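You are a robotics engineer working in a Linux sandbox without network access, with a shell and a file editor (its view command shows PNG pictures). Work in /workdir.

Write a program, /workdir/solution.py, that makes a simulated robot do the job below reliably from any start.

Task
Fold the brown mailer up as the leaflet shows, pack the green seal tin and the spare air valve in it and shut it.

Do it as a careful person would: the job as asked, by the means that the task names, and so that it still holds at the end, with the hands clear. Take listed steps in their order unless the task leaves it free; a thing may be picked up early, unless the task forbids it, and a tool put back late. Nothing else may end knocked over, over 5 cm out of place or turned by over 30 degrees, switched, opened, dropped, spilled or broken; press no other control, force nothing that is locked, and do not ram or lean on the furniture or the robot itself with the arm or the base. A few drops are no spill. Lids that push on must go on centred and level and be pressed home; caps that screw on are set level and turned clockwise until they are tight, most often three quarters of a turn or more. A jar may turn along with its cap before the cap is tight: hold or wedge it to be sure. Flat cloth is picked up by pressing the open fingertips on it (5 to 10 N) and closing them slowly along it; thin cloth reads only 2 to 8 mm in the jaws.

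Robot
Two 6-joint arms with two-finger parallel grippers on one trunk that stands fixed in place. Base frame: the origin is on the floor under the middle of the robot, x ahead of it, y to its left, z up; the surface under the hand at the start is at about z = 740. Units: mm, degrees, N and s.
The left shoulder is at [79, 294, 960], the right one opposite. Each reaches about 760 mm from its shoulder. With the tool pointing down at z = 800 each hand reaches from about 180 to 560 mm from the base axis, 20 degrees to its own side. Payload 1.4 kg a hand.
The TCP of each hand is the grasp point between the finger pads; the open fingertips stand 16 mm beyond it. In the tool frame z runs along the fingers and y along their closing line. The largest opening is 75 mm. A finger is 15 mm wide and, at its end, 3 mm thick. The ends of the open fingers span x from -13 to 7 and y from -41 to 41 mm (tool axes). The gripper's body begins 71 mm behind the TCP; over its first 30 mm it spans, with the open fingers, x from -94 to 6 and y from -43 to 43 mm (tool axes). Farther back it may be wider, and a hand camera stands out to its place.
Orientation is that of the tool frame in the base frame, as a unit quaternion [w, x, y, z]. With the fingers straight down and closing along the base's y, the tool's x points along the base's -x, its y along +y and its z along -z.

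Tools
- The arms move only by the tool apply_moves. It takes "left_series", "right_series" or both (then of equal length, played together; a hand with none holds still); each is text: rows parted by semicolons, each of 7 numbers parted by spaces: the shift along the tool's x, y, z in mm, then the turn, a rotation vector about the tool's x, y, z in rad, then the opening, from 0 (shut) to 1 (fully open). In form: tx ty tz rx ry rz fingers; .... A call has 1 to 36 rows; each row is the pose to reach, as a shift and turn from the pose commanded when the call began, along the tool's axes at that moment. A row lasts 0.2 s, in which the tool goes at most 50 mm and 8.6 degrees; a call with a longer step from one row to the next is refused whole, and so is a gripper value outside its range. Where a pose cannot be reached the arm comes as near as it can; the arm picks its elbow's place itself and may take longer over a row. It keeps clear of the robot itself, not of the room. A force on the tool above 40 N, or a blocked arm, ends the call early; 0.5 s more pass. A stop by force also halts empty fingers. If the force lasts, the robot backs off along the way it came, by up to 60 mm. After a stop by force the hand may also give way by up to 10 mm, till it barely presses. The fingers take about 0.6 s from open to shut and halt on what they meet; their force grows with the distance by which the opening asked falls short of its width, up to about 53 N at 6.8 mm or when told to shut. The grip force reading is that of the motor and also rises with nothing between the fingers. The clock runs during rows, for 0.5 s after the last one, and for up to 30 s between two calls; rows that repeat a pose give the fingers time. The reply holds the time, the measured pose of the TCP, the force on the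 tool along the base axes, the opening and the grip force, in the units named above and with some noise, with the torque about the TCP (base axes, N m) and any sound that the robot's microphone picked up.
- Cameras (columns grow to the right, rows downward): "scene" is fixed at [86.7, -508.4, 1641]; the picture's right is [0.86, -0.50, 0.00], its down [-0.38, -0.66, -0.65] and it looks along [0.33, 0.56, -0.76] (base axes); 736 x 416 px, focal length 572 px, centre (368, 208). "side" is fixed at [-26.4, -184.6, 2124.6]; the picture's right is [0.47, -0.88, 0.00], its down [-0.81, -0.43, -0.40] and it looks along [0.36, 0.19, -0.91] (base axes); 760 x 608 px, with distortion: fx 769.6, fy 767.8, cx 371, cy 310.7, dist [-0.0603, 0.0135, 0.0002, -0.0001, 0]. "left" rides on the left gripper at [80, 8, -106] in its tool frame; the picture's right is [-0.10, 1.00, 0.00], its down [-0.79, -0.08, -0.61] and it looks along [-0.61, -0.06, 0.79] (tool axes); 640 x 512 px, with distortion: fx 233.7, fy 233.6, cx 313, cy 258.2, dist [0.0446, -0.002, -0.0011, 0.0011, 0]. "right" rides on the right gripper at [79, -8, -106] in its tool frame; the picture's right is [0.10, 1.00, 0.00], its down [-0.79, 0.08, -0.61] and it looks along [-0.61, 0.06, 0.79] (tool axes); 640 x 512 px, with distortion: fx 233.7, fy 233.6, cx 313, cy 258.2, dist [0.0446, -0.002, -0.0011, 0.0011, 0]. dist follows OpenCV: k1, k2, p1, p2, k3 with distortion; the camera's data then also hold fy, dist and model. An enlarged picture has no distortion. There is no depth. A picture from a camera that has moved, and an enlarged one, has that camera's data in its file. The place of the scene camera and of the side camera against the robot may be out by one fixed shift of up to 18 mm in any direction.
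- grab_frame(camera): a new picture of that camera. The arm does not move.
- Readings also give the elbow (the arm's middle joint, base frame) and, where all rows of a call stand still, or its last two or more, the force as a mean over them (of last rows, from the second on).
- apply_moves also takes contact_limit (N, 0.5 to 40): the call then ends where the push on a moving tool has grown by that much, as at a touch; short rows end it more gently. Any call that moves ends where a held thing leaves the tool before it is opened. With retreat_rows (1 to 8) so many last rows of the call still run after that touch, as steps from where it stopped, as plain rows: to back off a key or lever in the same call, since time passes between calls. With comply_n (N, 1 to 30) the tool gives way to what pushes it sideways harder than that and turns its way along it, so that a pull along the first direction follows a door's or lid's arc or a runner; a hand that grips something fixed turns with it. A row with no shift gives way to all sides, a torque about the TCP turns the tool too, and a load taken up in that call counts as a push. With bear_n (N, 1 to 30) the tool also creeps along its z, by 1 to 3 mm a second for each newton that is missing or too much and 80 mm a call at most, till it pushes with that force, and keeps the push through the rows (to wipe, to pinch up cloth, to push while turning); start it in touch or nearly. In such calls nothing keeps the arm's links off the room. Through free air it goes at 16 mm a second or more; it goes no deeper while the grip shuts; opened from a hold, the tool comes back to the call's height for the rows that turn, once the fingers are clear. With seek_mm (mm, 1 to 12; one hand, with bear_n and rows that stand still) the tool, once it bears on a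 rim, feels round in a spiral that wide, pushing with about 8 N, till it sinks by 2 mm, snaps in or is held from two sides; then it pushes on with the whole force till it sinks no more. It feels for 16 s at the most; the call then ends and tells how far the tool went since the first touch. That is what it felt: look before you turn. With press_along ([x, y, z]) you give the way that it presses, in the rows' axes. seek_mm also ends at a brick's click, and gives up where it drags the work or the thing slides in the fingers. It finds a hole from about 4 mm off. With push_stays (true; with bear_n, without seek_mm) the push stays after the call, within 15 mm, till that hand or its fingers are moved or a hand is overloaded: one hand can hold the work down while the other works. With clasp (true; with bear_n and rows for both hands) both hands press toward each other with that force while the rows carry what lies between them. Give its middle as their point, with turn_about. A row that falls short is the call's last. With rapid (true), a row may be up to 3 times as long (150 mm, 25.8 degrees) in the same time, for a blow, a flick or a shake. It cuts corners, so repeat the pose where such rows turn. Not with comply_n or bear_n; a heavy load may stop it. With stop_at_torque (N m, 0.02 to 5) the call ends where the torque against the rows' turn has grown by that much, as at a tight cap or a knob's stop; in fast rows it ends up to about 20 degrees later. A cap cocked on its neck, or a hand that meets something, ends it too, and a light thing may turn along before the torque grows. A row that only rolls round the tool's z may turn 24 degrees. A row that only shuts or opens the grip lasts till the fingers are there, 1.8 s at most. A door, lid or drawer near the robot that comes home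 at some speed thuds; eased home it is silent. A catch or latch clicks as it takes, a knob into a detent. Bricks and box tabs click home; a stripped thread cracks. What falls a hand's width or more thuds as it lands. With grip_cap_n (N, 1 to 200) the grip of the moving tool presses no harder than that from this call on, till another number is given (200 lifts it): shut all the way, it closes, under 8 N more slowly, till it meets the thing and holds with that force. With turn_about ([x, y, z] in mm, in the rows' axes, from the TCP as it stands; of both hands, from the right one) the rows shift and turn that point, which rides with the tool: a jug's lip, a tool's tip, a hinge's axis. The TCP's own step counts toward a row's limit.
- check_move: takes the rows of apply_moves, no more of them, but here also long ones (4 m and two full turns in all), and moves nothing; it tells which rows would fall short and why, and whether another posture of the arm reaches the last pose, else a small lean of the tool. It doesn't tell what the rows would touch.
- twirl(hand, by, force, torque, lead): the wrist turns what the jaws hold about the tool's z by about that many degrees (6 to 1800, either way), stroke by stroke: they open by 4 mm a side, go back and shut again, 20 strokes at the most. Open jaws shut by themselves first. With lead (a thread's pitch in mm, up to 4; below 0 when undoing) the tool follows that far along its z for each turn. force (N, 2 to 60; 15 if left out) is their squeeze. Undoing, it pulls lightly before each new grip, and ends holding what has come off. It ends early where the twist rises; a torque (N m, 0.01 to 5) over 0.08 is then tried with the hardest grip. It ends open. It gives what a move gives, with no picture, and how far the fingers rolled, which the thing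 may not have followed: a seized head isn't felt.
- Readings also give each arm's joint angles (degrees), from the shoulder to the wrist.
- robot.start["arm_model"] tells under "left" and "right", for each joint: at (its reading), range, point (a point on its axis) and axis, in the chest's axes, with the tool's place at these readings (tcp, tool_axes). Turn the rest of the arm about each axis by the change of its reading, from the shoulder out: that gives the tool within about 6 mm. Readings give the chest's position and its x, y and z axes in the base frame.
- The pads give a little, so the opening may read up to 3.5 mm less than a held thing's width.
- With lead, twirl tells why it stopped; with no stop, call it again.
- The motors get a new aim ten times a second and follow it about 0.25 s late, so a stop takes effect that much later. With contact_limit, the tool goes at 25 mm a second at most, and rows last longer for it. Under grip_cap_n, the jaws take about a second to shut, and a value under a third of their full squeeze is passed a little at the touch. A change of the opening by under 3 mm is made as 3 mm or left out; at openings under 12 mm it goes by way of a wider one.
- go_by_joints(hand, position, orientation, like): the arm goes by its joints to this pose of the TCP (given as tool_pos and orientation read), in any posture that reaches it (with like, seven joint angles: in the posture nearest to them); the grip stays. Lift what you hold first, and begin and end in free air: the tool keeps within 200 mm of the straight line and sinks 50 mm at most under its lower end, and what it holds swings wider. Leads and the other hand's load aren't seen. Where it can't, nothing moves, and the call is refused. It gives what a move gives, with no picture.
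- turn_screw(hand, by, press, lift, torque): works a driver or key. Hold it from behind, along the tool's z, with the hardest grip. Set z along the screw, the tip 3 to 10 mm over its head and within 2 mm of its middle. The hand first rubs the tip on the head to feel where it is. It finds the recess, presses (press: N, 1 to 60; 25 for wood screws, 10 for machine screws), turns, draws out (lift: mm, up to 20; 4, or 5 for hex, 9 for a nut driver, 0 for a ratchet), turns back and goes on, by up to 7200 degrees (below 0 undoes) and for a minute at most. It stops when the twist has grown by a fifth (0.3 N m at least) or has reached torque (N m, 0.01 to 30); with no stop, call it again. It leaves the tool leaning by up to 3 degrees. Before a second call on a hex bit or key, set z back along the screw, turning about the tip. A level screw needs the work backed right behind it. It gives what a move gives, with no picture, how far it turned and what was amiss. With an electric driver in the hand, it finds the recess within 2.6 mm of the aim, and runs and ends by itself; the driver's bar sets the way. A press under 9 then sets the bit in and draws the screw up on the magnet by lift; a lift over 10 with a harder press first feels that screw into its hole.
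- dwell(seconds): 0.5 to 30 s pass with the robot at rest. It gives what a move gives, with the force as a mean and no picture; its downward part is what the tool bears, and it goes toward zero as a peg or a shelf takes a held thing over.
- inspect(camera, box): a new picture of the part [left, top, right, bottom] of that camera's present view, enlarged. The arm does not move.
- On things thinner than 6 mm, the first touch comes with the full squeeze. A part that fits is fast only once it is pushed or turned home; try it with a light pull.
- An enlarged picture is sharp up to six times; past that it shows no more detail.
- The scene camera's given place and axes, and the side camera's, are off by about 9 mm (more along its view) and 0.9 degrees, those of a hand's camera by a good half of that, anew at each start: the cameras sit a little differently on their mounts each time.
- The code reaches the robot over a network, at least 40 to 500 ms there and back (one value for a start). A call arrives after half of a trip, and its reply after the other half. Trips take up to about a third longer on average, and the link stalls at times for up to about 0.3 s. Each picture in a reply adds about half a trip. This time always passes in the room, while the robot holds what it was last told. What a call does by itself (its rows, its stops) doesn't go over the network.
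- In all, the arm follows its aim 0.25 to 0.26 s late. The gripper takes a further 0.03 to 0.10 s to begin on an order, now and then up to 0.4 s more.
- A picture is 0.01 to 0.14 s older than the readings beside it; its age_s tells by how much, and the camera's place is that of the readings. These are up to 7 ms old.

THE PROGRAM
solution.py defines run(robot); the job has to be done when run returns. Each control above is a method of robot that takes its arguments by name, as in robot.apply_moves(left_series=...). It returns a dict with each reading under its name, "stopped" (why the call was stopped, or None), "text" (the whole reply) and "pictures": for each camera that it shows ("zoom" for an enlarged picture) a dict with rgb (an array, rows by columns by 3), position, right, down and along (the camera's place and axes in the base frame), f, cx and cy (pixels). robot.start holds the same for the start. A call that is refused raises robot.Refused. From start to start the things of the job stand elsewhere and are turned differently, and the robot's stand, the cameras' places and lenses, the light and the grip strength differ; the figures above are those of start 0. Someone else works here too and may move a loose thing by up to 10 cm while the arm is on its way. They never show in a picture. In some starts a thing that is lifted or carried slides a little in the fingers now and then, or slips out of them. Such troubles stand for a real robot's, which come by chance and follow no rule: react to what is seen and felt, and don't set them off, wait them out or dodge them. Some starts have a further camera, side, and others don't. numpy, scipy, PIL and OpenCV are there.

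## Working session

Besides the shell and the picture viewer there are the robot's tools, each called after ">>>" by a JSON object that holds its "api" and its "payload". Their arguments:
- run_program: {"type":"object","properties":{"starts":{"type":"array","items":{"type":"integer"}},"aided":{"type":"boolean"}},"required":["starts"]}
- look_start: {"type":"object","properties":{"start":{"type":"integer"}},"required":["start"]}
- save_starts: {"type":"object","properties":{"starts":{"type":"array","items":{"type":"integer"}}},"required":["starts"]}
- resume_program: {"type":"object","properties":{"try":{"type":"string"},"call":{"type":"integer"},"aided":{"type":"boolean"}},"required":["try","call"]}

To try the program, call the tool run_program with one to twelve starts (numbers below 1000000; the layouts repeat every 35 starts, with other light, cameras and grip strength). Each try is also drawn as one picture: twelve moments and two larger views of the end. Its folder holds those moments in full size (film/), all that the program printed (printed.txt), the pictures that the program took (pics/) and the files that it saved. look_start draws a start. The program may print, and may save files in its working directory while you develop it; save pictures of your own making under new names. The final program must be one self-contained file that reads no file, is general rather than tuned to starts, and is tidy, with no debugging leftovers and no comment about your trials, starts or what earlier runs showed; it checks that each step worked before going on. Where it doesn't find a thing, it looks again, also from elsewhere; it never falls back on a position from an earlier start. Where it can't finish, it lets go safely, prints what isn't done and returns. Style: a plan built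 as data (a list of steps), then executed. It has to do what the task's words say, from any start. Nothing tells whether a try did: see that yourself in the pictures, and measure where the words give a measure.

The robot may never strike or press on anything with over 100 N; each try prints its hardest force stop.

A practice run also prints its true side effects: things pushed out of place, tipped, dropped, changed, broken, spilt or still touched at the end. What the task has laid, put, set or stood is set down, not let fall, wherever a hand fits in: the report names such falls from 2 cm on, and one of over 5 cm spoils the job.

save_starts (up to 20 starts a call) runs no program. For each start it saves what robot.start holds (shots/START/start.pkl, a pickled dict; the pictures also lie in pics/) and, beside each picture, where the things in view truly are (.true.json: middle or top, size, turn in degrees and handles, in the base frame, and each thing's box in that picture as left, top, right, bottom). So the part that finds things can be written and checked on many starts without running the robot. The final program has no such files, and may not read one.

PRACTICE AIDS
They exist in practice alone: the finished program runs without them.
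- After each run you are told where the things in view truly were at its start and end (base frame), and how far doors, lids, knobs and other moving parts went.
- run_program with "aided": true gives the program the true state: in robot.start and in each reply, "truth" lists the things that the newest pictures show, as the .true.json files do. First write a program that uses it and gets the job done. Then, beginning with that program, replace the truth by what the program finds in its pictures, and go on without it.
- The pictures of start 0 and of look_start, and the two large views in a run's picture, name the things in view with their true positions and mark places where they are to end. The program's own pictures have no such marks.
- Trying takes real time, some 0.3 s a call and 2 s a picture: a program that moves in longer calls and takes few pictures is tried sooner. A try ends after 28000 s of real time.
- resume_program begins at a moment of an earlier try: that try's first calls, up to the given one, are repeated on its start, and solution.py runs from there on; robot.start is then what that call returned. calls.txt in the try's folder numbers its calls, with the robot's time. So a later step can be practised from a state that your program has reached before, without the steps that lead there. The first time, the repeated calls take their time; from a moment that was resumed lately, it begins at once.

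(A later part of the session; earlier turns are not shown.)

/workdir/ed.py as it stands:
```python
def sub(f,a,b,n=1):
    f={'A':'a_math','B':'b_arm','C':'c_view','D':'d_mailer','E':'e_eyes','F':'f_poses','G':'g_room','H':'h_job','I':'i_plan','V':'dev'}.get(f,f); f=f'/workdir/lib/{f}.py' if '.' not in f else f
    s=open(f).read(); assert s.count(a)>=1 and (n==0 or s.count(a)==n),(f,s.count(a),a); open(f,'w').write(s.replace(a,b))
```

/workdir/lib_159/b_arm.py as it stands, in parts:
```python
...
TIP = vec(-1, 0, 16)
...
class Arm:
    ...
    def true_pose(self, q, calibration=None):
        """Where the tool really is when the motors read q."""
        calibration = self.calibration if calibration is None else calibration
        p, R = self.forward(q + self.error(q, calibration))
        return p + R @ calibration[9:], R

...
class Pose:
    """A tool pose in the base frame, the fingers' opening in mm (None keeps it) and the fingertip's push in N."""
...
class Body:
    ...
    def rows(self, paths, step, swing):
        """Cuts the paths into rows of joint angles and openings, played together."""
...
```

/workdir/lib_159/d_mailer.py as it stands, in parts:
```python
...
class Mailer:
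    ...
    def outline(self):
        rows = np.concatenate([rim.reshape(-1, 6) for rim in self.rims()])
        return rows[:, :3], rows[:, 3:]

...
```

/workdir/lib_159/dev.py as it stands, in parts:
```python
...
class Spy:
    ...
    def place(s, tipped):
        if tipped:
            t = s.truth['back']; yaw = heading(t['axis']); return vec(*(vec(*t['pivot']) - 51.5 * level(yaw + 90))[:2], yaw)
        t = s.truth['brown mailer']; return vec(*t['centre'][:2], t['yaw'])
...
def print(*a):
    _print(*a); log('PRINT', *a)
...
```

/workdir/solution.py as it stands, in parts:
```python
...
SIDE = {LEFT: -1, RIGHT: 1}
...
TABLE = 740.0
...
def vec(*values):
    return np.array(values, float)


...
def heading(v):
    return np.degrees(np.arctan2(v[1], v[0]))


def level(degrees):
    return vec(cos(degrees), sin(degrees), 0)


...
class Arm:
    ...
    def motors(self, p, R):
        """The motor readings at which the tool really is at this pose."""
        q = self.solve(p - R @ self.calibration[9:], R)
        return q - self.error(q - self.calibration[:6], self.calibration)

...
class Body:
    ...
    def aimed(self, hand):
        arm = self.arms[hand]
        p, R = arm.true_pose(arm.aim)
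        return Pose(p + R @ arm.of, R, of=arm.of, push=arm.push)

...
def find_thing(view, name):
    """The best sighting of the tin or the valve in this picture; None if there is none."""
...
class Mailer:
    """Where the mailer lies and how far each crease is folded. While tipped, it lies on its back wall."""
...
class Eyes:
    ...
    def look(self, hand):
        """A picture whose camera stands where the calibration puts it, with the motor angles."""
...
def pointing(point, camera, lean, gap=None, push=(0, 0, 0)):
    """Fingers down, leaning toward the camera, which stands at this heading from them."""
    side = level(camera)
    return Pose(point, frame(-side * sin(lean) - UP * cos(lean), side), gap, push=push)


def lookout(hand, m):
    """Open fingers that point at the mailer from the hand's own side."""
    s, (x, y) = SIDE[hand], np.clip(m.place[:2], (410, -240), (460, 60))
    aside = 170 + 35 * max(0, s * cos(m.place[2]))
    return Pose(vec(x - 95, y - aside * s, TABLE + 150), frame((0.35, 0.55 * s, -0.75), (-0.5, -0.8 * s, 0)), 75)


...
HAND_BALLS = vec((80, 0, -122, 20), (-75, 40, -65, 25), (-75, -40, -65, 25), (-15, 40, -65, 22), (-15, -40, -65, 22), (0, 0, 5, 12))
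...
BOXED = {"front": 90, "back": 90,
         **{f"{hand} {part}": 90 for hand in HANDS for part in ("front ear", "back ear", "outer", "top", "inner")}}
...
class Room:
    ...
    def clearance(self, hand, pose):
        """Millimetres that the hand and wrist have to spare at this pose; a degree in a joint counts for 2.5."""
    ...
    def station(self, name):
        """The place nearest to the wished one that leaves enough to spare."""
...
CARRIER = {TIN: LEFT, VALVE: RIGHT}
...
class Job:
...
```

```bash
cd /workdir; cat lib/c_view.py | sed -n 60,174p; grep -n "def move" -A75 lib/b_arm.py; grep -n "def pointing" -A10 lib/f_poses.py; grep -n "def lookout" -A14 lib/f_poses.py; grep -n "def outline" -A22 lib/d_mailer.py; grep -n "def local" -A4 lib/d_mailer.py
```

```text
    best = scores.argmax(1)
    at, rows = np.clip(best, 1, scores.shape[1] - 2), np.arange(len(best))
    a, b, c = scores[rows, at - 1], scores[rows, at], scores[rows, at + 1]
    part = np.clip(0.5 * (a - c) / np.minimum(a - 2 * b + c, -1e-6), -0.5, 0.5)
    return offsets[at] + part * (offsets[1] - offsets[0]), (b > least) & (at == best)


def displaced(place, change):
    p, R = place
    return p + change[:3], turn(np.radians(change[3:6])) @ R


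def finger_outline(gap):
    points, tangents = [], []
    for side in (-1, 1):
        slant = np.c_[FINGER_SLANT[:, 0], np.full(len(FINGER_SLANT), side * gap / 2), FINGER_SLANT[:, 1]]
        back = np.c_[np.full(len(FINGER_BACK), 7.0), side * (gap / 2 + FINGER_BACK[:, 0]), FINGER_BACK[:, 1]]
        for line, sense in ((slant, side), (back, -side)):
            for a, b in zip(line, line[1:]):
                points += [a + f * (b - a) for f in (0.125, 0.375, 0.625, 0.875)]
                tangents += [sense * unit(b - a)] * 4
        points += [vec(7, side * (gap / 2 + y), 14.7) for y in (1.2, 1.4, 1.6, 1.8)]
        tangents += [vec(0, -1, 0)] * 4
    return np.array(points), np.array(tangents)


def fit_mount(view, nominal, gap):
    """How the hand camera really sits, from the outline of the open fingers; None if they aren't clear."""
    points, tangents = finger_outline(gap)
    mount = np.zeros(6)
    for reach in (22, 12, 6, 3, 2):
        uv, normals = view.normals(points, tangents, displaced(nominal, mount))
        offsets = np.arange(-reach - 3, reach + 3.1, 0.5)
        line = sample(view.light, uv[:, None] + normals[:, None] * offsets[:, None])
        dark_inside = line[:, 2:-10] < np.minimum(100, 0.7 * line[:, 10:-2])
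        shift, found = peaks((line[:, 7:-5] - line[:, 5:-7]) * dark_inside, offsets[6:-6], 12)
        seen = uv + normals * shift[:, None]

        def residuals(x):
            return ((view.project(points, displaced(nominal, x)) - seen) * normals).sum(1)[found]

        mount, _ = refine(residuals, mount, 0, MOUNT_SPREAD, reach / 5)
    return mount + FINGER_DEPTH if found.sum() > 85 and np.median(abs(residuals(mount))) < 0.35 else None


def blobs(mask):
    """The connected parts of a map as arrays of their cells' places, largest first."""
    count, labels, stats, _ = cv2.connectedComponentsWithStats(mask.astype(np.uint8), connectivity=4)
    for label in sorted(range(1, count), key=lambda i: -stats[i, cv2.CC_STAT_AREA]):
        if stats[label, cv2.CC_STAT_AREA] >= 50:
            rows, columns = np.nonzero(labels == label)
            yield np.c_[MAP_X[columns], MAP_Y[rows]], labels == label


def find_table(views):
    """How far ahead the near edge of the table lies."""
    votes = sum(view.from_above(0, view.table)[0] for view in views)
    cells, _ = next(blobs(cv2.morphologyEx(np.uint8(votes > 0.5), cv2.MORPH_OPEN, np.ones((5, 5)))), ((), None))
    require(len(cells) > 10000, "the table is not in view")
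    return np.percentile([cells[cells[:, 1] == y, 0].min() for y in np.unique(cells[:, 1])[::5]], 30)


def find_leaflet(view, edge):
    """The right end of the leaflet's lower edge and the way it leans, from its white margin; None if it isn't in view."""
    ground = view.table | view.card
    white = ~ground & (view.light > 0.7 * np.median(view.light[view.table]))
    evidence, = view.from_above(0, 1.0 * white - ground)
    allowed = (abs(MAP_X - edge - 305) < 125) & (abs(MAP_Y[:, None] - 200) < 250)
    cells, found = np.stack(np.meshgrid(*[np.arange(-150, 151) * CELL] * 2), -1), []
    for facing in range(-30, 31, 2):
        depth, along = cells @ level(facing)[:2], cells @ level(facing + 90)[:2]
        inward = np.minimum(depth, along)
        template = np.float32(np.sign(inward) * (abs(inward) < 16) * (depth < 60) * (along < LEAFLET_WIDTH))
        _, score, _, (column, row) = cv2.minMaxLoc(cv2.filter2D(evidence, -1, template) * allowed / abs(template).sum())
        found.append((score, MAP_X[column], MAP_Y[row], facing))
    score, x, y, facing = max(found)
    return (vec(x, y, TABLE), facing) if score > 0.45 else None


@dataclass
class Sighting:
    """A thing in a picture, whole or cut off by its rim. The smear is how far its height shifts its outline."""
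    centre: np.ndarray
    yaw: float
    whole: bool
    smear: float
    outline: np.ndarray

    @staticmethod
    def best(sightings):
        return min(filter(None, sightings), key=lambda each: (not each.whole, each.smear), default=None)


def find_thing(view, name):
    """The best sighting of the tin or the valve in this picture; None if there is none."""
    ground = view.table | view.card
    thing, ground, shown = view.from_above(10, view.green if name == TIN else ~ground & ~view.green, ground, view.light >= 0)
    thing = cv2.morphologyEx(np.uint8(thing > 0.5), cv2.MORPH_CLOSE, np.ones((3, 3)))
    thing = cv2.morphologyEx(thing, cv2.MORPH_OPEN, np.ones((3, 3)))
    found = []
    for cells, mask in blobs(thing):
        if len(cells) < 700:
            rim = (cv2.dilate(np.uint8(mask), np.ones((7, 7))) - cv2.dilate(np.uint8(mask), np.ones((3, 3)))) > 0
            (_, _), sides, _ = cv2.minAreaRect(np.float32(cells))
            moments = cv2.moments(cv2.convexHull(np.float32(cells)))
            centre = vec(moments["m10"], moments["m01"]) / max(moments["m00"], 1)
            camera = view.place[0]
            smear = 19 * np.linalg.norm(centre - camera[:2]) / (camera[2] - TABLE)
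            excess, whole = np.sort(sides) + CELL - SIZE[name], shown[rim].mean() > 0.9
            if ground[rim].sum() > 0.85 * shown[rim].sum() and (excess.min() > -9 or not whole) and excess.max() < 9 + smear < 44:
                yaw = heading((moments["mu20"] - moments["mu02"], 2 * moments["mu11"])) / 2
                found.append(Sighting(centre, yaw, whole, smear, cells))
    return Sighting.best(found)


99:    def moved(self, shift=(0, 0, 0), gap=None, push=(0, 0, 0)):
100-        return Pose(self.tip + shift, self.R, self.gap if gap is None else gap, self.of, push)
101-
102-    def turned(self, centre, rotation, gap=None, push=(0, 0, 0)):
103-        return Pose(centre + rotation @ (self.tip - centre), rotation @ self.R, gap, self.of, push)
104-
105-
106-class Body:
107-    """Moves both arms through true poses and keeps their readings."""
108-
109-    def __init__(self, robot):
110-        self.robot = robot
111-        self.arms = {hand: Arm(hand) for hand in HANDS}
112-        self.reply = robot.start
113-        self.clicks = 0
114-        for hand, arm in self.arms.items():
115-            arm.opening = self.gap(hand) / 75
116-            self.resync(hand)
117-
118-    def reading(self, hand):
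119-        w, x, y, z = self.reply[hand + "_orientation"]
120-        return vec(*self.reply[hand + "_tool_pos"]), Rotation.from_quat([x, y, z, w]).as_matrix()
121-
122-    def joints(self, hand):
123-        return self.arms[hand].solve(*self.reading(hand))
124-
125-    def pose(self, hand):
126-        arm = self.arms[hand]
127-        p, R = arm.true_pose(self.joints(hand))
128-        return Pose(p + R @ arm.of, R, of=arm.of)
129-
130-    def aimed(self, hand):
131-        arm = self.arms[hand]
132-        p, R = arm.true_pose(arm.aim)
133-        return Pose(p + R @ arm.of, R, of=arm.of, push=arm.push)
134-
135-    def lag(self, hand):
136-        """How far the fingertip stands from where it was sent."""
137-        return self.pose(hand).tip - self.aimed(hand).tip
138-
139-    def gap(self, hand):
140-        return self.reply[hand + "_finger_gap"]
141-
142-    def force(self, hand):
143-        return vec(*self.reply[hand + "_wrist_force"])
144-
145-    def resync(self, hand):
146-        """Takes the measured pose for the commanded one, as the robot does with both hands after any stop."""
147-        arm = self.arms[hand]
148-        arm.command, arm.aim = self.reading(hand), self.joints(hand)
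149-        arm.lead, arm.push, arm.adrift = np.zeros(6), np.zeros(3), True
150-
151-    def jump(self, hand, pose):
152-        """Goes to a pose in free air by the joints, which also fixes the commanded pose."""
153-        arm = self.arms[hand]
154-        q = arm.motors(pose.p, pose.R)
155-        p, R = arm.forward(q)
156-        x, y, z, w = Rotation.from_matrix(R).as_quat()
157-        self.take(self.robot.go_by_joints(hand=hand, position=[float(v) for v in p],
158-                                          orientation=[float(v) for v in (w, x, y, z)]))
159-        arm.command, arm.aim, arm.lead, arm.push, arm.adrift = (p, R), q, np.zeros(6), np.zeros(3), False
160-
161-    def rows(self, paths, step, swing):
162-        """Cuts the paths into rows of joint angles and openings, played together."""
163-        now = {hand: (self.aimed(hand), self.arms[hand].opening) for hand in paths}
164-        rows = {hand: [] for hand in paths}
165-        for i in range(max(map(len, paths.values()))):
166-            legs, count = {}, 1
167-            for hand, path in paths.items():
168-                (a, opening), b, arm = now[hand], path[min(i, len(path) - 1)], self.arms[hand]
169-                qa, qb = arm.motors(a.p, a.R), arm.motors(b.p, b.R)
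170-                turned = rotvec(a.R.T @ b.R)
171-                way, angle = np.linalg.norm(b.tip - a.at(b.of)), np.degrees(np.linalg.norm(turned))
172-                if swing:
173-                    stations = [arm.forward(qa + f * (qb - qa)) for f in np.linspace(0, 1, 7)]
174-                    way = 6 * max(np.linalg.norm(v[0] - u[0]) for u, v in zip(stations, stations[1:]))
--
191:    def move(self, paths, step=25, swing=False, hold=0, **options):
192-        """Leads the fingertips along straight lines or, with swing, by the joints but no lower than those lines."""
193-        paths = {hand: path if isinstance(path, list) else [path] for hand, path in paths.items()}
194-        for hand in paths:
195-            if swing and self.arms[hand].adrift and not self.arms[hand].push.any():
196-                with suppress(self.robot.Refused):
197-                    self.jump(hand, self.pose(hand))
198-        rows = {hand: row + row[-1:] * hold for hand, row in self.rows(paths, step, swing).items()}
199-        sent = {}
200-        for hand, row in rows.items():
201-            arm, sent[hand] = self.arms[hand], []
202-            before, lead = arm.aim, arm.lead
203-            for q, opening, push, arm.of in row:
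204-                lead = np.clip(lead + 3 * (q - before), -FRICTION_LAG, FRICTION_LAG)
205-                sent[hand].append((arm.forward(q + lead + arm.trim + arm.strain(q, push, arm.of)), opening, q, lead, push))
206-                before = q
207-        self.play(sent, options)
208-
209-    def play(self, sent, options):
210-        while any(sent.values()):
211-            count = min(36, *map(len, sent.values()))
212-            for hand, row in sent.items():
213-                R0 = self.arms[hand].command[1]
214-                count = min([count] + [i for i in range(1, count) if np.trace(R0.T @ row[i][0][1]) < -0.6])
215-            series = {}
216-            for hand, row in sent.items():
217-                p0, R0 = self.arms[hand].command
218-                lines, last = [], (p0, R0)
219-                for (p, R), opening, *_ in row[:count]:
220-                    shift, turned = p - last[0], rotvec(last[1].T @ R)
221-                    part = min(1, 49 / (np.linalg.norm(shift) + 1e-9), 0.148 / (np.linalg.norm(turned) + 1e-9))
222-                    last = last[0] + part * shift, last[1] @ turn(part * turned)
223-                    numbers = *(R0.T @ (last[0] - p0)), *rotvec(R0.T @ last[1]), np.clip(opening, 0, 1)
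224-                    lines.append(" ".join(f"{v:.5f}" for v in numbers))
225-                series[hand + "_series"] = "; ".join(lines)
226-                arm = self.arms[hand]
227-                arm.command, (_, arm.opening, arm.aim, arm.lead, arm.push) = last, row[count - 1]
228-            self.take(self.robot.apply_moves(**series, **options))
229-            for hand in sent:
230-                self.arms[hand].adrift |= hand + " hand out of reach" in self.reply["text"]
231-            stopped = self.reply["stopped"]
232-            if stopped:
233-                idle = {hand: [(arm.command, arm.opening, arm.aim, arm.lead, arm.push)]
234-                        for hand, arm in self.arms.items() if hand not in sent}
235-                for hand in HANDS:
236-                    self.resync(hand)
237-                self.play(idle, {})
238-                require("held thing" in stopped, stopped)
239-                count = max(1, min(count, int(stopped.split("row ")[1].split()[0])))
240-            sent = {hand: row[count:] for hand, row in sent.items()}
241-
242-    def take(self, reply):
243-        self.reply = reply
244-        self.clicks += any("heard" in line and "click" in line for line in reply["text"].splitlines())
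245-
246-    def wait(self, seconds):
247-        self.take(self.robot.dwell(seconds=seconds))
248-
249-    def settle(self, *hands):
250-        """Corrects the commands till the fingertips stand where they were sent.
251-
252-        What friction can't explain is kept as trim, unless the hand still falls short and so must be touching something.
253-        """
254-        trims = {hand: self.arms[hand].trim for hand in hands}
255-        for _ in range(4):
256-            off = [hand for hand in hands if np.linalg.norm(self.lag(hand)) > 1.3]
257-            if not off:
258-                return
259-            for hand in off:
260-                arm = self.arms[hand]
261-                wanted = arm.lead + 0.9 * (arm.aim - self.joints(hand))
262-                arm.lead = np.clip(wanted, -FRICTION_LAG, FRICTION_LAG)
263-                arm.trim = np.clip(arm.trim + wanted - arm.lead, -1.3, 1.3)
264-            self.move({hand: self.aimed(hand) for hand in off})
265-        for hand in hands:
266-            if np.linalg.norm(self.lag(hand)) > 5:
8:def pointing(point, camera, lean, gap=None, push=(0, 0, 0)):
9-    """Fingers down, leaning toward the camera, which stands at this heading from them."""
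10-    side = level(camera)
11-    return Pose(point, frame(-side * sin(lean) - UP * cos(lean), side), gap, push=push)
12-
13-
14-def lookout(hand, m):
15-    """Open fingers that point at the mailer from the hand's own side."""
16-    s, (x, y) = SIDE[hand], np.clip(m.place[:2], (410, -240), (460, 60))
17-    aside = 170 + 35 * max(0, s * cos(m.place[2]))
18-    return Pose(vec(x - 95, y - aside * s, TABLE + 150), frame((0.35, 0.55 * s, -0.75), (-0.5, -0.8 * s, 0)), 75)
14:def lookout(hand, m):
15-    """Open fingers that point at the mailer from the hand's own side."""
16-    s, (x, y) = SIDE[hand], np.clip(m.place[:2], (410, -240), (460, 60))
17-    aside = 170 + 35 * max(0, s * cos(m.place[2]))
18-    return Pose(vec(x - 95, y - aside * s, TABLE + 150), frame((0.35, 0.55 * s, -0.75), (-0.5, -0.8 * s, 0)), 75)
19-
20-
21-def calibration_tour(hand, x, y):
22-    s = -SIDE[hand]
23-    for ahead, aside, height, yaw, inward, forward in (
24-            (0, 20, 110, 0, 0, 0), (0, 40, 50, -45, 0, 0), (-20, 40, 50, 0, 35, 0), (0, 20, 50, 90, 30, 0),
25-            (0, 40, 50, 60, 0, 0), (20, 40, 50, 0, -5, 35), (-60, 70, 50, 20, -15, -5), (-30, 90, 60, -10, 50, 10)):
26-        axes = about(X_AXIS, -s * inward) @ about((0, 1, 0), -forward) @ about(UP, -s * yaw) @ np.diag([-1.0, 1, -1])
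27-        yield Pose(vec(np.clip(x, 350, 410) + ahead, s * (aside + max(s * y, -20)), TABLE + height), axes, 75)
28-
84:    def outline(self):
85-        rows = np.concatenate([rim.reshape(-1, 6) for rim in self.rims()])
86-        return rows[:, :3], rows[:, 3:]
87-
88-    def silhouette(self, shape, project):
89-        mask, rims = np.zeros(shape, np.uint8), self.rims()
90-        pixels = np.int32(np.round(8 * project(np.concatenate([rim.reshape(-1, 6)[:, :3] for rim in rims]))))
91-        for faces in np.split(pixels, np.cumsum([2 * rim.shape[1] for rim in rims])[:-1]):
92-            cv2.fillConvexPoly(mask, cv2.convexHull(faces), 1, shift=3)
93-        return mask
94-
95-    def agreement(self, views):
96-        return sum(float((view.evidence * self.silhouette(view.card.shape, view.project)).sum()) for view in views)
97-
98-
99-def match_blank(evidence, yaws):
100-    """The flat blank that best explains a map of the table, and which share of it is seen."""
101-    half, best = int((BLANK_RADIUS + 90) / CELL), (-np.inf, None)
102-    padded = np.pad(np.float32(evidence), half)
103-    for yaw in yaws:
104-        inside = Mailer((0, 0, yaw)).silhouette((2 * half + 1,) * 2, lambda points: points[:, :2] / CELL + half)
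105-        template = np.float32(2.0 * inside - cv2.dilate(inside, np.ones((21, 21))))
106-        _, score, _, (column, row) = cv2.minMaxLoc(cv2.matchTemplate(padded, template, cv2.TM_CCORR))
--
186:def outline_misfit(views, places, mailer):
187-    """Along the mailer's outline, the share of spots with table just inside it or card just outside."""
188-    wrong, right = 5, 0
189-    for view, place in zip(views, places):
190-        mask = mailer.silhouette(view.card.shape, lambda points: view.project(points, place))
191-        inside, outside = (cv2.distanceTransform(each, cv2.DIST_L2, 3) for each in (mask, 1 - mask))
192-        inside, outside = (inside > 3) & (inside < 8), (outside > 2) & (outside < 7)
193-        wrong += view.table[inside].sum() + view.card[outside].sum()
194-        right += view.card[inside].sum() + view.table[outside].sum()
195-    return wrong / (right + wrong)
196-
197-
65:    def local(self, point):
66-        return (point - self.point((0, 0, 0))) @ self.axes
67-
68-    def tool(self, hand, point, along, camera, gap=None, push=(0, 0, 0), of=TIP):
69-        """A tool pose from the fingertip's place, the fingers' direction and the camera's side; mirrored for the left."""
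```

```bash
cd /workdir; cp -r lib lib_162; cat > /tmp/e.py <<'EOF'
from ed import sub
sub('H', '''                pose = max(poses, key=lambda each: min(self.room.clearance(hand, each), 30))
                if self.room.clearance(hand, pose) < 0:
                    break
                self.move({hand: pose}, step=40, swing=True)
                found = find_thing(self.eyes.look(hand), name)
                if not found:
                    break
''', '''                pose = max(poses, key=lambda each: min(self.room.clearance(hand, each), mailer_gap(self.mailer, [each]), 30))
                if min(self.room.clearance(hand, pose), mailer_gap(self.mailer, self.body.passed(hand, [pose], True))) < 0:
                    break
                self.move({hand: pose}, step=40, swing=True)
                found = find_thing(self.eyes.look(hand), name)
                if not found or found.centre[0] < self.room.edge - 15:
                    break
''')
sub('H', '''        """Looks for a thing from above: where it was last seen, then all over its side of the table."""''',
 '''        """Looks for a thing from above, clear of the mailer: where it was last seen, then all over its side of the table."""''')
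sub('H', '''            poses = [self.body.arms[hand].true_pose(q) for q, *_ in self.body.rows({hand: way}, 30, False)[hand]]
            return sum(max(0, 20 - self.room.clearance(hand, Pose(p + R @ TIP, R))) ** 2 for p, R in poses)
''', '''            return sum(max(0, 20 - self.room.clearance(hand, pose)) ** 2 for pose in self.body.passed(hand, way))
''')
sub('B', '''    def move(self, paths, step=25''', '''    def passed(self, hand, path, swing=False):
        """The poses that the hand would go through on this path."""
        places = [self.arms[hand].true_pose(q) for q, *_ in self.rows({hand: path}, 30, swing)[hand]]
        return [Pose(p + R @ TIP, R) for p, R in places]

    def move(self, paths, step=25''')
sub('G', '''class Room:''', '''def mailer_gap(m, poses):
    """Millimetres that a hand has to spare from the mailer's edges at the tightest of these poses."""
    rim = m.outline()[0]
    return min((np.linalg.norm((pose.p + HAND_BALLS[:, :3] @ pose.R.T)[:, None] - rim, axis=2) - HAND_BALLS[:, 3:]).min()
               for pose in poses)


class Room:''')
EOF
python3 -c "exec(open('/tmp/e.py').read())"; python3 mk.py final; diff solution.py final_162.py; sed -n 161,195p lib/b_arm.py; sed -n 1,84p lib/d_mailer.py; ls -d */ | tail -5; ls -d runs/* tries/* 2>/dev/null | tail -3
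```

```text
280,284d279
<     def passed(self, hand, path, swing=False):
<         """The poses that the hand would go through on this path."""
<         places = [self.arms[hand].true_pose(q) for q, *_ in self.rows({hand: path}, 30, swing)[hand]]
<         return [Pose(p + R @ TIP, R) for p, R in places]
< 
995,1001d989
< def mailer_gap(m, poses):
<     """Millimetres that a hand has to spare from the mailer's edges at the tightest of these poses."""
<     rim = m.outline()[0]
<     return min((np.linalg.norm((pose.p + HAND_BALLS[:, :3] @ pose.R.T)[:, None] - rim, axis=2) - HAND_BALLS[:, 3:]).min()
<                for pose in poses)
< 
< 
1297c1285
<         """Looks for a thing from above, clear of the mailer: where it was last seen, then all over its side of the table."""
---
>         """Looks for a thing from above: where it was last seen, then all over its side of the table."""
1305,1306c1293,1294
<                 pose = max(poses, key=lambda each: min(self.room.clearance(hand, each), mailer_gap(self.mailer, [each]), 30))
<                 if min(self.room.clearance(hand, pose), mailer_gap(self.mailer, self.body.passed(hand, [pose], True))) < 0:
---
>                 pose = max(poses, key=lambda each: min(self.room.clearance(hand, each), 30))
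>                 if self.room.clearance(hand, pose) < 0:
1310c1298
<                 if not found or found.centre[0] < self.room.edge - 15:
---
>                 if not found:
1385c1373,1374
<             return sum(max(0, 20 - self.room.clearance(hand, pose)) ** 2 for pose in self.body.passed(hand, way))
---
>             poses = [self.body.arms[hand].true_pose(q) for q, *_ in self.body.rows({hand: way}, 30, False)[hand]]
>             return sum(max(0, 20 - self.room.clearance(hand, Pose(p + R @ TIP, R))) ** 2 for p, R in poses)
    def rows(self, paths, step, swing):
        """Cuts the paths into rows of joint angles and openings, played together."""
        now = {hand: (self.aimed(hand), self.arms[hand].opening) for hand in paths}
        rows = {hand: [] for hand in paths}
        for i in range(max(map(len, paths.values()))):
            legs, count = {}, 1
            for hand, path in paths.items():
                (a, opening), b, arm = now[hand], path[min(i, len(path) - 1)], self.arms[hand]
                qa, qb = arm.motors(a.p, a.R), arm.motors(b.p, b.R)
                turned = rotvec(a.R.T @ b.R)
                way, angle = np.linalg.norm(b.tip - a.at(b.of)), np.degrees(np.linalg.norm(turned))
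                if swing:
                    stations = [arm.forward(qa + f * (qb - qa)) for f in np.linspace(0, 1, 7)]
                    way = 6 * max(np.linalg.norm(v[0] - u[0]) for u, v in zip(stations, stations[1:]))
                    angle = 6 * np.degrees(max(np.linalg.norm(rotvec(u[1].T @ v[1])) for u, v in zip(stations, stations[1:])))
                change = np.linalg.norm(b.push - a.push)
                count = max(count, int(np.ceil(max(way / step, angle / 6.5, change / (4 + step / 4)))))
                now[hand] = b, opening if b.gap is None else b.gap / 75
                legs[hand] = a, b, qa, qb, turned, opening
            for hand, (a, b, qa, qb, turned, opening) in legs.items():
                for f in np.arange(1, count + 1) / count:
                    at = Pose(a.at(b.of) + f * (b.tip - a.at(b.of)), a.R @ turn(f * turned), of=b.of)
                    p, R = at.p, at.R
                    if swing:
                        p, R = self.arms[hand].true_pose(qa + f * (qb - qa))
                        p = p + UP * max(0, (at.tip - p - R @ b.of)[2])
                    q = self.arms[hand].motors(p, R)
                    rows[hand].append((q, opening + f * (now[hand][1] - opening), a.push + f * (b.push - a.push), b.of))
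        return rows

    def passed(self, hand, path, swing=False):
        """The poses that the hand would go through on this path."""
        places = [self.arms[hand].true_pose(q) for q, *_ in self.rows({hand: path}, 30, swing)[hand]]
        return [Pose(p + R @ TIP, R) for p, R in places]

# ---------------------------------------------------------------- the mailer
# Its frame: origin on the table under the middle of the base, x to its right, y toward the lid.

BOARD, LID_SHUT = 3.0, 86
BACK_CREASE, FRONT_CREASE, LID_CREASE = vec(0, 51.5, 1.5), vec(0, -51.5, 1.5), vec(0, 51.5, 62.5)
BLANK_MIDDLE, BLANK_RADIUS = vec(0, 35, 0), 240.0
CAMERA_SPREAD = vec(0.8, 0.8, 0.8, 0.25, 0.25, 0.25)


def blank_panels():
    """Name -> (parent, point on the crease, axis of folding up, outline in the flat blank)."""
    def both(half):
        return half + [(-x, y) for x, y in half[::-1]]

    panels = {
        "base": (None, (0, 51.5), (-1, 0), both([(93.3, -51.5), (93.3, 51.5)])),
        "front": ("base", (0, -51.5), (-1, 0), both([(4, -103), (9, -107), (10.7, -112.8), (91, -112.8), (91, -51.5)])),
        "back": ("base", (0, 51.5), (1, 0), both([(91, 51.5), (91, 113.4)])),
        "lid": ("back", (0, 112.5), (1, 0), both([(83, 112.5), (83, 213.6)])),
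        "flap": ("lid", (0, 212), (1, 0), both([(77.8, 212), (77.8, 249), (75.3, 258.6), (67.8, 265.8), (58, 268.4)])),
    }
    ear = [(90, 55.2), (134.5, 55.2), (138, 58.7), (138, 95.2), (113.6, 109.3), (90, 110.8)]
    wing = [(82, 116.5), (91.5, 117.6), (101, 120.7), (110, 127.4), (121, 139.3), (134.6, 158.8), (134.6, 188.5), (82, 207.3)]
    for hand, s in SIDE.items():
        for name, parent, hinge, outline in (
                ("front ear", "front", 90, [(x, -y) for x, y in ear]),
                ("back ear", "back", 90, ear),
                ("wing", "lid", 82, wing),
                ("outer", "base", 93.3, [(93.3, -53.2), (155, -53.2), (155, 53.2), (93.3, 53.2)]),
                ("top", hand + " outer", 154.4, [(154.4, -48.8), (161.1, -48.8), (161.1, 48.8), (154.4, 48.8)]),
                ("inner", hand + " top", 161.1, [(161.1, -48.6), (221, -46.1), (221, 46.1), (161.1, 48.6)])):
            panels[f"{hand} {name}"] = parent, (s * hinge, 0), (0, -s), [(s * x, y) for x, y in outline]
    return panels


def panel_rim(outline, step=5.0):
    """Rows of point and tangent round both faces of a panel."""
    corners = np.c_[vec(*outline), np.zeros(len(outline))]
    rows = [np.r_[a + f * (b - a), unit(b - a)] for a, b in zip(corners, np.roll(corners, -1, 0))
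            for f in np.linspace(0, 1, max(1, int(np.linalg.norm(b - a) / step)), endpoint=False)]
    return np.array([rows + vec(0, 0, z, 0, 0, 0) for z in (-BOARD / 2, BOARD / 2)])


PANELS = blank_panels()
RIMS = {name: panel_rim(panel[3]) for name, panel in PANELS.items()}


class Mailer:
    """Where the mailer lies and how far each crease is folded. While tipped, it lies on its back wall."""

    def __init__(self, place, angles=None, tipped=False):
        self.place, self.tipped = vec(*place), tipped
        self.angles = {**dict.fromkeys(PANELS, 0.0), **(angles or {})}

    def changed(self, values, names=()):
        return Mailer(values[:3], {**self.angles, **dict(zip(names, values[3:]))}, self.tipped)

    @property
    def axes(self):
        return about(UP, self.place[2])

    def point(self, local):
        return vec(*self.place[:2], TABLE) + self.axes @ local

    def local(self, point):
        return (point - self.point((0, 0, 0))) @ self.axes

    def tool(self, hand, point, along, camera, gap=None, push=(0, 0, 0), of=TIP):
        """A tool pose from the fingertip's place, the fingers' direction and the camera's side; mirrored for the left."""
        mirror = vec(SIDE[hand], 1, 1)
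        axes = self.axes @ frame(mirror * along, mirror * camera)
        return Pose(self.point(mirror * point), axes, gap, of, self.axes @ (mirror * push))

    def rims(self):
        """For each panel, the points and tangents round its faces in the base frame."""
        frames, rims = {None: (self.axes, self.point((0, 0, BOARD / 2)))}, []
        angles = {**self.angles, "base": self.angles["back"] * self.tipped}
        for name, (parent, hinge, axis, _) in PANELS.items():
            (R, p), hinge, fold = frames[parent], vec(*hinge, 0), about((*axis, 0), angles[name])
            R, p = frames[name] = R @ fold, p + R @ (hinge - fold @ hinge)
            rims.append(np.concatenate([p + RIMS[name][..., :3] @ R.T, RIMS[name][..., 3:] @ R.T], -1))
        return rims

    def outline(self):
shots/
src/
start0/
v/
x/
runs/162_start114
runs/162_start115
runs/162_start116
```

```bash
cd /workdir; cat > /tmp/t_find.py <<'EOF'
import sys, pickle, time, glob, json
sys.path.insert(0,'/workdir')
import numpy as np
import solution as S
from solution import *
class R: pass
r=R(); r.start=pickle.load(open(sorted(glob.glob('/workdir/shots/*/start.pkl'))[0],'rb'))
for edge,corner in ((300,(600,150)),(345,(640,220))):
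    job=Job(r)
    job.room=Room(job.body.arms, edge, vec(*corner,TABLE), 0)
    job.mailer=Mailer(job.room.station("wings"), {**BOXED,"lid":10})
    print("edge",edge,job.mailer.place.round())
    for name in CARRIER:
        hand=CARRIER[name]; arm=job.body.arms[hand]
        def put(pose): arm.aim=arm.motors(pose.p,pose.R)
        put(lookout(hand,job.mailer))
        print(name,"lookout gap",round(mailer_gap(job.mailer,[job.body.aimed(hand)])))
        spots=[vec(390,-SIDE[hand]*420)]+[(edge+x,-SIDE[hand]*y) for y in (300,170,450) for x in (80,200,330)]+[(304,SIDE[hand]*80)]
        for spot in spots:
            t=time.time()
            toward = heading(arm.shoulder[:2] - spot)
            poses = [pointing(vec(*spot, TABLE + 110) + level(toward) * (2 * lean - 30), toward, lean, 75) for lean in (5, 10, 0, 15, -5, -10, *range(20, 75, 5))]
            old=max(poses,key=lambda e:min(job.room.clearance(hand,e),30))
            pose = max(poses, key=lambda each: min(job.room.clearance(hand, each), mailer_gap(job.mailer, [each]), 30))
            c,g=job.room.clearance(hand,pose),mailer_gap(job.mailer,job.body.passed(hand,[pose],True))
            print("  ",np.round(spot),"clear",round(c),"way",round(g),"| old way",round(mailer_gap(job.mailer,job.body.passed(hand,[old],True))),"%.2fs"%(time.time()-t))
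            if min(c,g)>=0: put(pose)
EOF
python3 /tmp/t_find.py; ls runs/162_start108 | head; cat runs/162_start108/printed.txt | head
```

```text
edge 300 [415.  -5. -89.]
tin lookout gap 121
   [390. 420.] clear 83 way 118 | old way 118 0.06s
   [380 300] clear 91 way 118 | old way 118 0.04s
   [500 300] clear 44 way 121 | old way 121 0.04s
   [630 300] clear 34 way 145 | old way 145 0.04s
   [380 170] clear 122 way 32 | old way 2 0.04s
   [500 170] clear 65 way 20 | old way 20 0.04s
   [630 170] clear 44 way 60 | old way 60 0.03s
   [380 450] clear 82 way 95 | old way 95 0.05s
   [500 450] clear 61 way 276 | old way 276 0.04s
   [630 450] clear 43 way 262 | old way 262 0.03s
   [304 -80] clear 35 way -14 | old way -14 0.07s
valve lookout gap 122
   [ 390. -420.] clear 83 way 124 | old way 124 0.05s
   [ 380 -300] clear 91 way 110 | old way 110 0.03s
   [ 500 -300] clear 44 way 113 | old way 113 0.04s
   [ 630 -300] clear 69 way 136 | old way 136 0.03s
   [ 380 -170] clear 122 way 25 | old way -7 0.04s
   [ 500 -170] clear 65 way 11 | old way 11 0.04s
   [ 630 -170] clear 41 way 58 | old way 58 0.03s
   [ 380 -450] clear 82 way 91 | old way 91 0.05s
   [ 500 -450] clear 61 way 267 | old way 267 0.04s
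   [ 630 -450] clear 32 way 261 | old way 261 0.03s
   [304  80] clear 35 way -11 | old way -11 0.07s
edge 345 [425.  -5. -89.]
tin lookout gap 121
   [390. 420.] clear 83 way 120 | old way 120 0.05s
   [425 300] clear 79 way 119 | old way 119 0.04s
   [545 300] clear 40 way 120 | old way 120 0.04s
   [675 300] clear 43 way 155 | old way 155 0.03s
   [425 170] clear 126 way 38 | old way 25 0.05s
   [545 170] clear 71 way 28 | old way 28 0.04s
   [675 170] clear 58 way 73 | old way 73 0.03s
   [425 450] clear 68 way 92 | old way 92 0.05s
   [545 450] clear 60 way 276 | old way 276 0.03s
   [675 450] clear 51 way 260 | old way 260 0.03s
   [304 -80] clear 35 way -20 | old way -20 0.07s
valve lookout gap 122
   [ 390. -420.] clear 83 way 125 | old way 125 0.05s
   [ 425 -300] clear 79 way 111 | old way 111 0.04s
   [ 545 -300] clear 40 way 112 | old way 112 0.04s
   [ 675 -300] clear 47 way 146 | old way 146 0.03s
   [ 425 -170] clear 126 way 29 | old way 18 0.04s
   [ 545 -170] clear 71 way 18 | old way 18 0.04s
   [ 675 -170] clear 85 way 64 | old way 64 0.03s
   [ 425 -450] clear 68 way 84 | old way 84 0.05s
   [ 545 -450] clear 60 way 266 | old way 266 0.03s
   [ 675 -450] clear 77 way 251 | old way 251 0.03s
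   [304  80] clear 35 way -14 | old way -14 0.07s
calls.txt
film
film.png
pics
printed.txt
solution.py
pack the valve: the valve is not in the jaws
pack the valve: the valve is not in the box
The mailer is folded, packed and shut.
```

>>> {"api": "run_program", "payload": {"starts": [108,117,118,119,120,121,122,124,125,126,127,128], "aided": false}}

```text
start 108: the simulator could not run this start; take another

start 117: the simulator could not run this start; take another

start 118: the simulator could not run this start; take another

start 119: the simulator could not run this start; take another

start 120: the simulator could not run this start; take another

start 121: the simulator could not run this start; take another

start 122: the simulator could not run this start; take another

start 124: the simulator could not run this start; take another

start 125: the simulator could not run this start; take another

start 126: the simulator could not run this start; take another

start 127: the simulator could not run this start; take another

start 128: the simulator could not run this start; take another
```

```bash
cd /workdir; ls -d runs/163* 2>/dev/null | head -3; ls -la runs/163* 2>/dev/null | head -20; df -h /workdir /tmp | cat; du -sh /workdir/runs 2>/dev/null; free -m; python3 -m py_compile solution.py && echo compiles
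```

```text
runs/163_start108
runs/163_start117
runs/163_start118
runs/163_start108:
total 124
drwxr-xr-x   4 agent agent   4096 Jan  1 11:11 .
drwxr-xr-x 315 agent agent  12288 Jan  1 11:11 ..
drwxr-xr-x   2 agent agent   4096 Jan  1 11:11 .link
drwxr-xr-x   2 agent agent   4096 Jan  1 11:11 pics
-rw-r--r--   1 agent agent      0 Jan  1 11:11 printed.txt
-rw-r--r--   1 agent agent 100138 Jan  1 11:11 solution.py

runs/163_start117:
total 124
drwxr-xr-x   4 agent agent   4096 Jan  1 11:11 .
drwxr-xr-x 315 agent agent  12288 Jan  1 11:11 ..
drwxr-xr-x   2 agent agent   4096 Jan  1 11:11 .link
drwxr-xr-x   2 agent agent   4096 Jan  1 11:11 pics
-rw-r--r--   1 agent agent      0 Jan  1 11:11 printed.txt
-rw-r--r--   1 agent agent 100138 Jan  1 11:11 solution.py

runs/163_start118:
total 124
Filesystem      Size  Used Avail Use% Mounted on
/dev/vda        252G   13G   69G  16% /
/dev/vda        252G   13G   69G  16% /
11G	/workdir/runs
               total        used        free      shared  buff/cache   available
Mem:            3984         458        3296          13         515        3525
Swap:              0           0           0
compiles
```

>>> {"api": "run_program", "payload": {"starts": [129], "aided": false}}

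```text
start 129: the program ran to its end; ended at 892 s after 608 calls; force stops 0; side effects: none; picture: runs/164_start129/film.png
truly, at the start (base frame, mm): brown mailer middle [364.0, 32.0, 741.0], turned 26.0 degrees; green seal tin middle [476.0, 314.0, 748.0], turned -151.0 degrees; brown mailer inside top [363.0, 36.0, 743.0], turned 26.0 degrees; spare air valve middle [350.0, -280.0, 749.0], turned -175.0 degrees; brown mailer left front ear middle [298.0, -89.0, 741.0], turned to -0.0 degrees (shut 90.0, open 0.0); brown mailer left outer wall middle [253.0, -21.0, 741.0], turned to -0.0 degrees (shut 90.0, open 0.0); brown mailer front wall middle [400.0, -41.0, 741.0], turned to 0.0 degrees (shut 90.0, open 0.0); brown mailer left wall top middle [222.0, -36.0, 741.0], turned to -0.0 degrees (shut 90.0, open 0.0); brown mailer left inner wall middle [193.0, -50.0, 741.0], turned to -0.0 degrees (shut 90.0, open 0.0); brown mailer left back ear middle [228.0, 56.0, 741.0], turned to 0.0 degrees (shut 90.0, open 0.0); brown mailer back wall middle [329.0, 106.0, 741.0], turned to -0.0 degrees (shut 90.0, open 0.0); brown mailer right front ear middle [501.0, 9.0, 741.0], turned to -0.0 degrees (shut 90.0, open 0.0); brown mailer right outer wall middle [476.0, 86.0, 741.0], turned to -0.0 degrees (shut 90.0, open 0.0); brown mailer left lid wing middle [200.0, 134.0, 741.0], turned to 0.0 degrees (shut 90.0, open 0.0); brown mailer right wall top middle [507.0, 101.0, 741.0], turned to -0.0 degrees (shut 90.0, open 0.0); brown mailer right back ear middle [431.0, 154.0, 741.0], turned to 0.0 degrees (shut 90.0, open 0.0)
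truly, at the end (base frame, mm): brown mailer middle [428.0, -29.0, 741.0], turned -113.0 degrees; green seal tin middle [439.0, -6.0, 751.0], turned -172.0 degrees; brown mailer inside top [432.0, -30.0, 743.0], turned -113.0 degrees; spare air valve middle [417.0, -56.0, 752.0], turned 156.0 degrees; brown mailer right wall top middle [392.0, -112.0, 803.0], turned to 88.3 degrees (shut 90.0, open 0.0); brown mailer right outer wall middle [391.0, -115.0, 772.0], turned to 89.5 degrees (shut 90.0, open 0.0); brown mailer right front ear middle [366.0, -100.0, 771.0], turned to 89.4 degrees (shut 90.0, open 0.0); brown mailer right inner wall middle [394.0, -108.0, 773.0], turned to 91.0 degrees (shut 90.0, open 0.0); brown mailer right lid wing middle [398.0, -103.0, 778.0], turned to 94.8 degrees (shut 90.0, open 0.0); brown mailer right back ear middle [418.0, -123.0, 770.0], turned to 89.5 degrees (shut 90.0, open 0.0); brown mailer left front ear middle [437.0, 65.0, 771.0], turned to 89.5 degrees (shut 90.0, open 0.0); brown mailer left wall top middle [464.0, 54.0, 803.0], turned to 80.2 degrees (shut 90.0, open 0.0); brown mailer left outer wall middle [466.0, 57.0, 772.0], turned to 89.6 degrees (shut 90.0, open 0.0); brown mailer left inner wall middle [463.0, 50.0, 774.0], turned to 99.0 degrees (shut 90.0, open 0.0); brown mailer left lid wing middle [462.0, 44.0, 778.0], turned to 94.9 degrees (shut 90.0, open 0.0); brown mailer front wall middle [381.0, -8.0, 772.0], turned to 89.2 degrees (shut 90.0, open 0.0)
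truly, parts that move: brown mailer left front ear turns from 90 (shut) to 0 (open) degrees: -0 at the start, -21.3 to 165.1 on the way, 89.5 at the end; brown mailer left outer wall turns from 90 (shut) to 0 (open) degrees: -0 at the start, -1.2 to 90.4 on the way, 89.6 at the end; brown mailer front wall turns from 90 (shut) to 0 (open) degrees: 0 at the start, -3.1 to 145.8 on the way, 89.2 at the end; brown mailer left wall top turns from 90 (shut) to 0 (open) degrees: -0 at the start, -0 to 99.7 on the way, 80.2 at the end; brown mailer left inner wall turns from 90 (shut) to 0 (open) degrees: -0 at the start, -0 to 110.9 on the way, 99 at the end; brown mailer left back ear turns from 90 (shut) to 0 (open) degrees: 0 at the start, -0.2 to 154.2 on the way, 89.5 at the end; brown mailer back wall turns from 90 (shut) to 0 (open) degrees: -0 at the start, -0 to 136.1 on the way, 91.2 at the end; brown mailer right front ear turns from 90 (shut) to 0 (open) degrees: -0 at the start, -21.3 to 165.4 on the way, 89.4 at the end
The mailer is folded, packed and shut.
```

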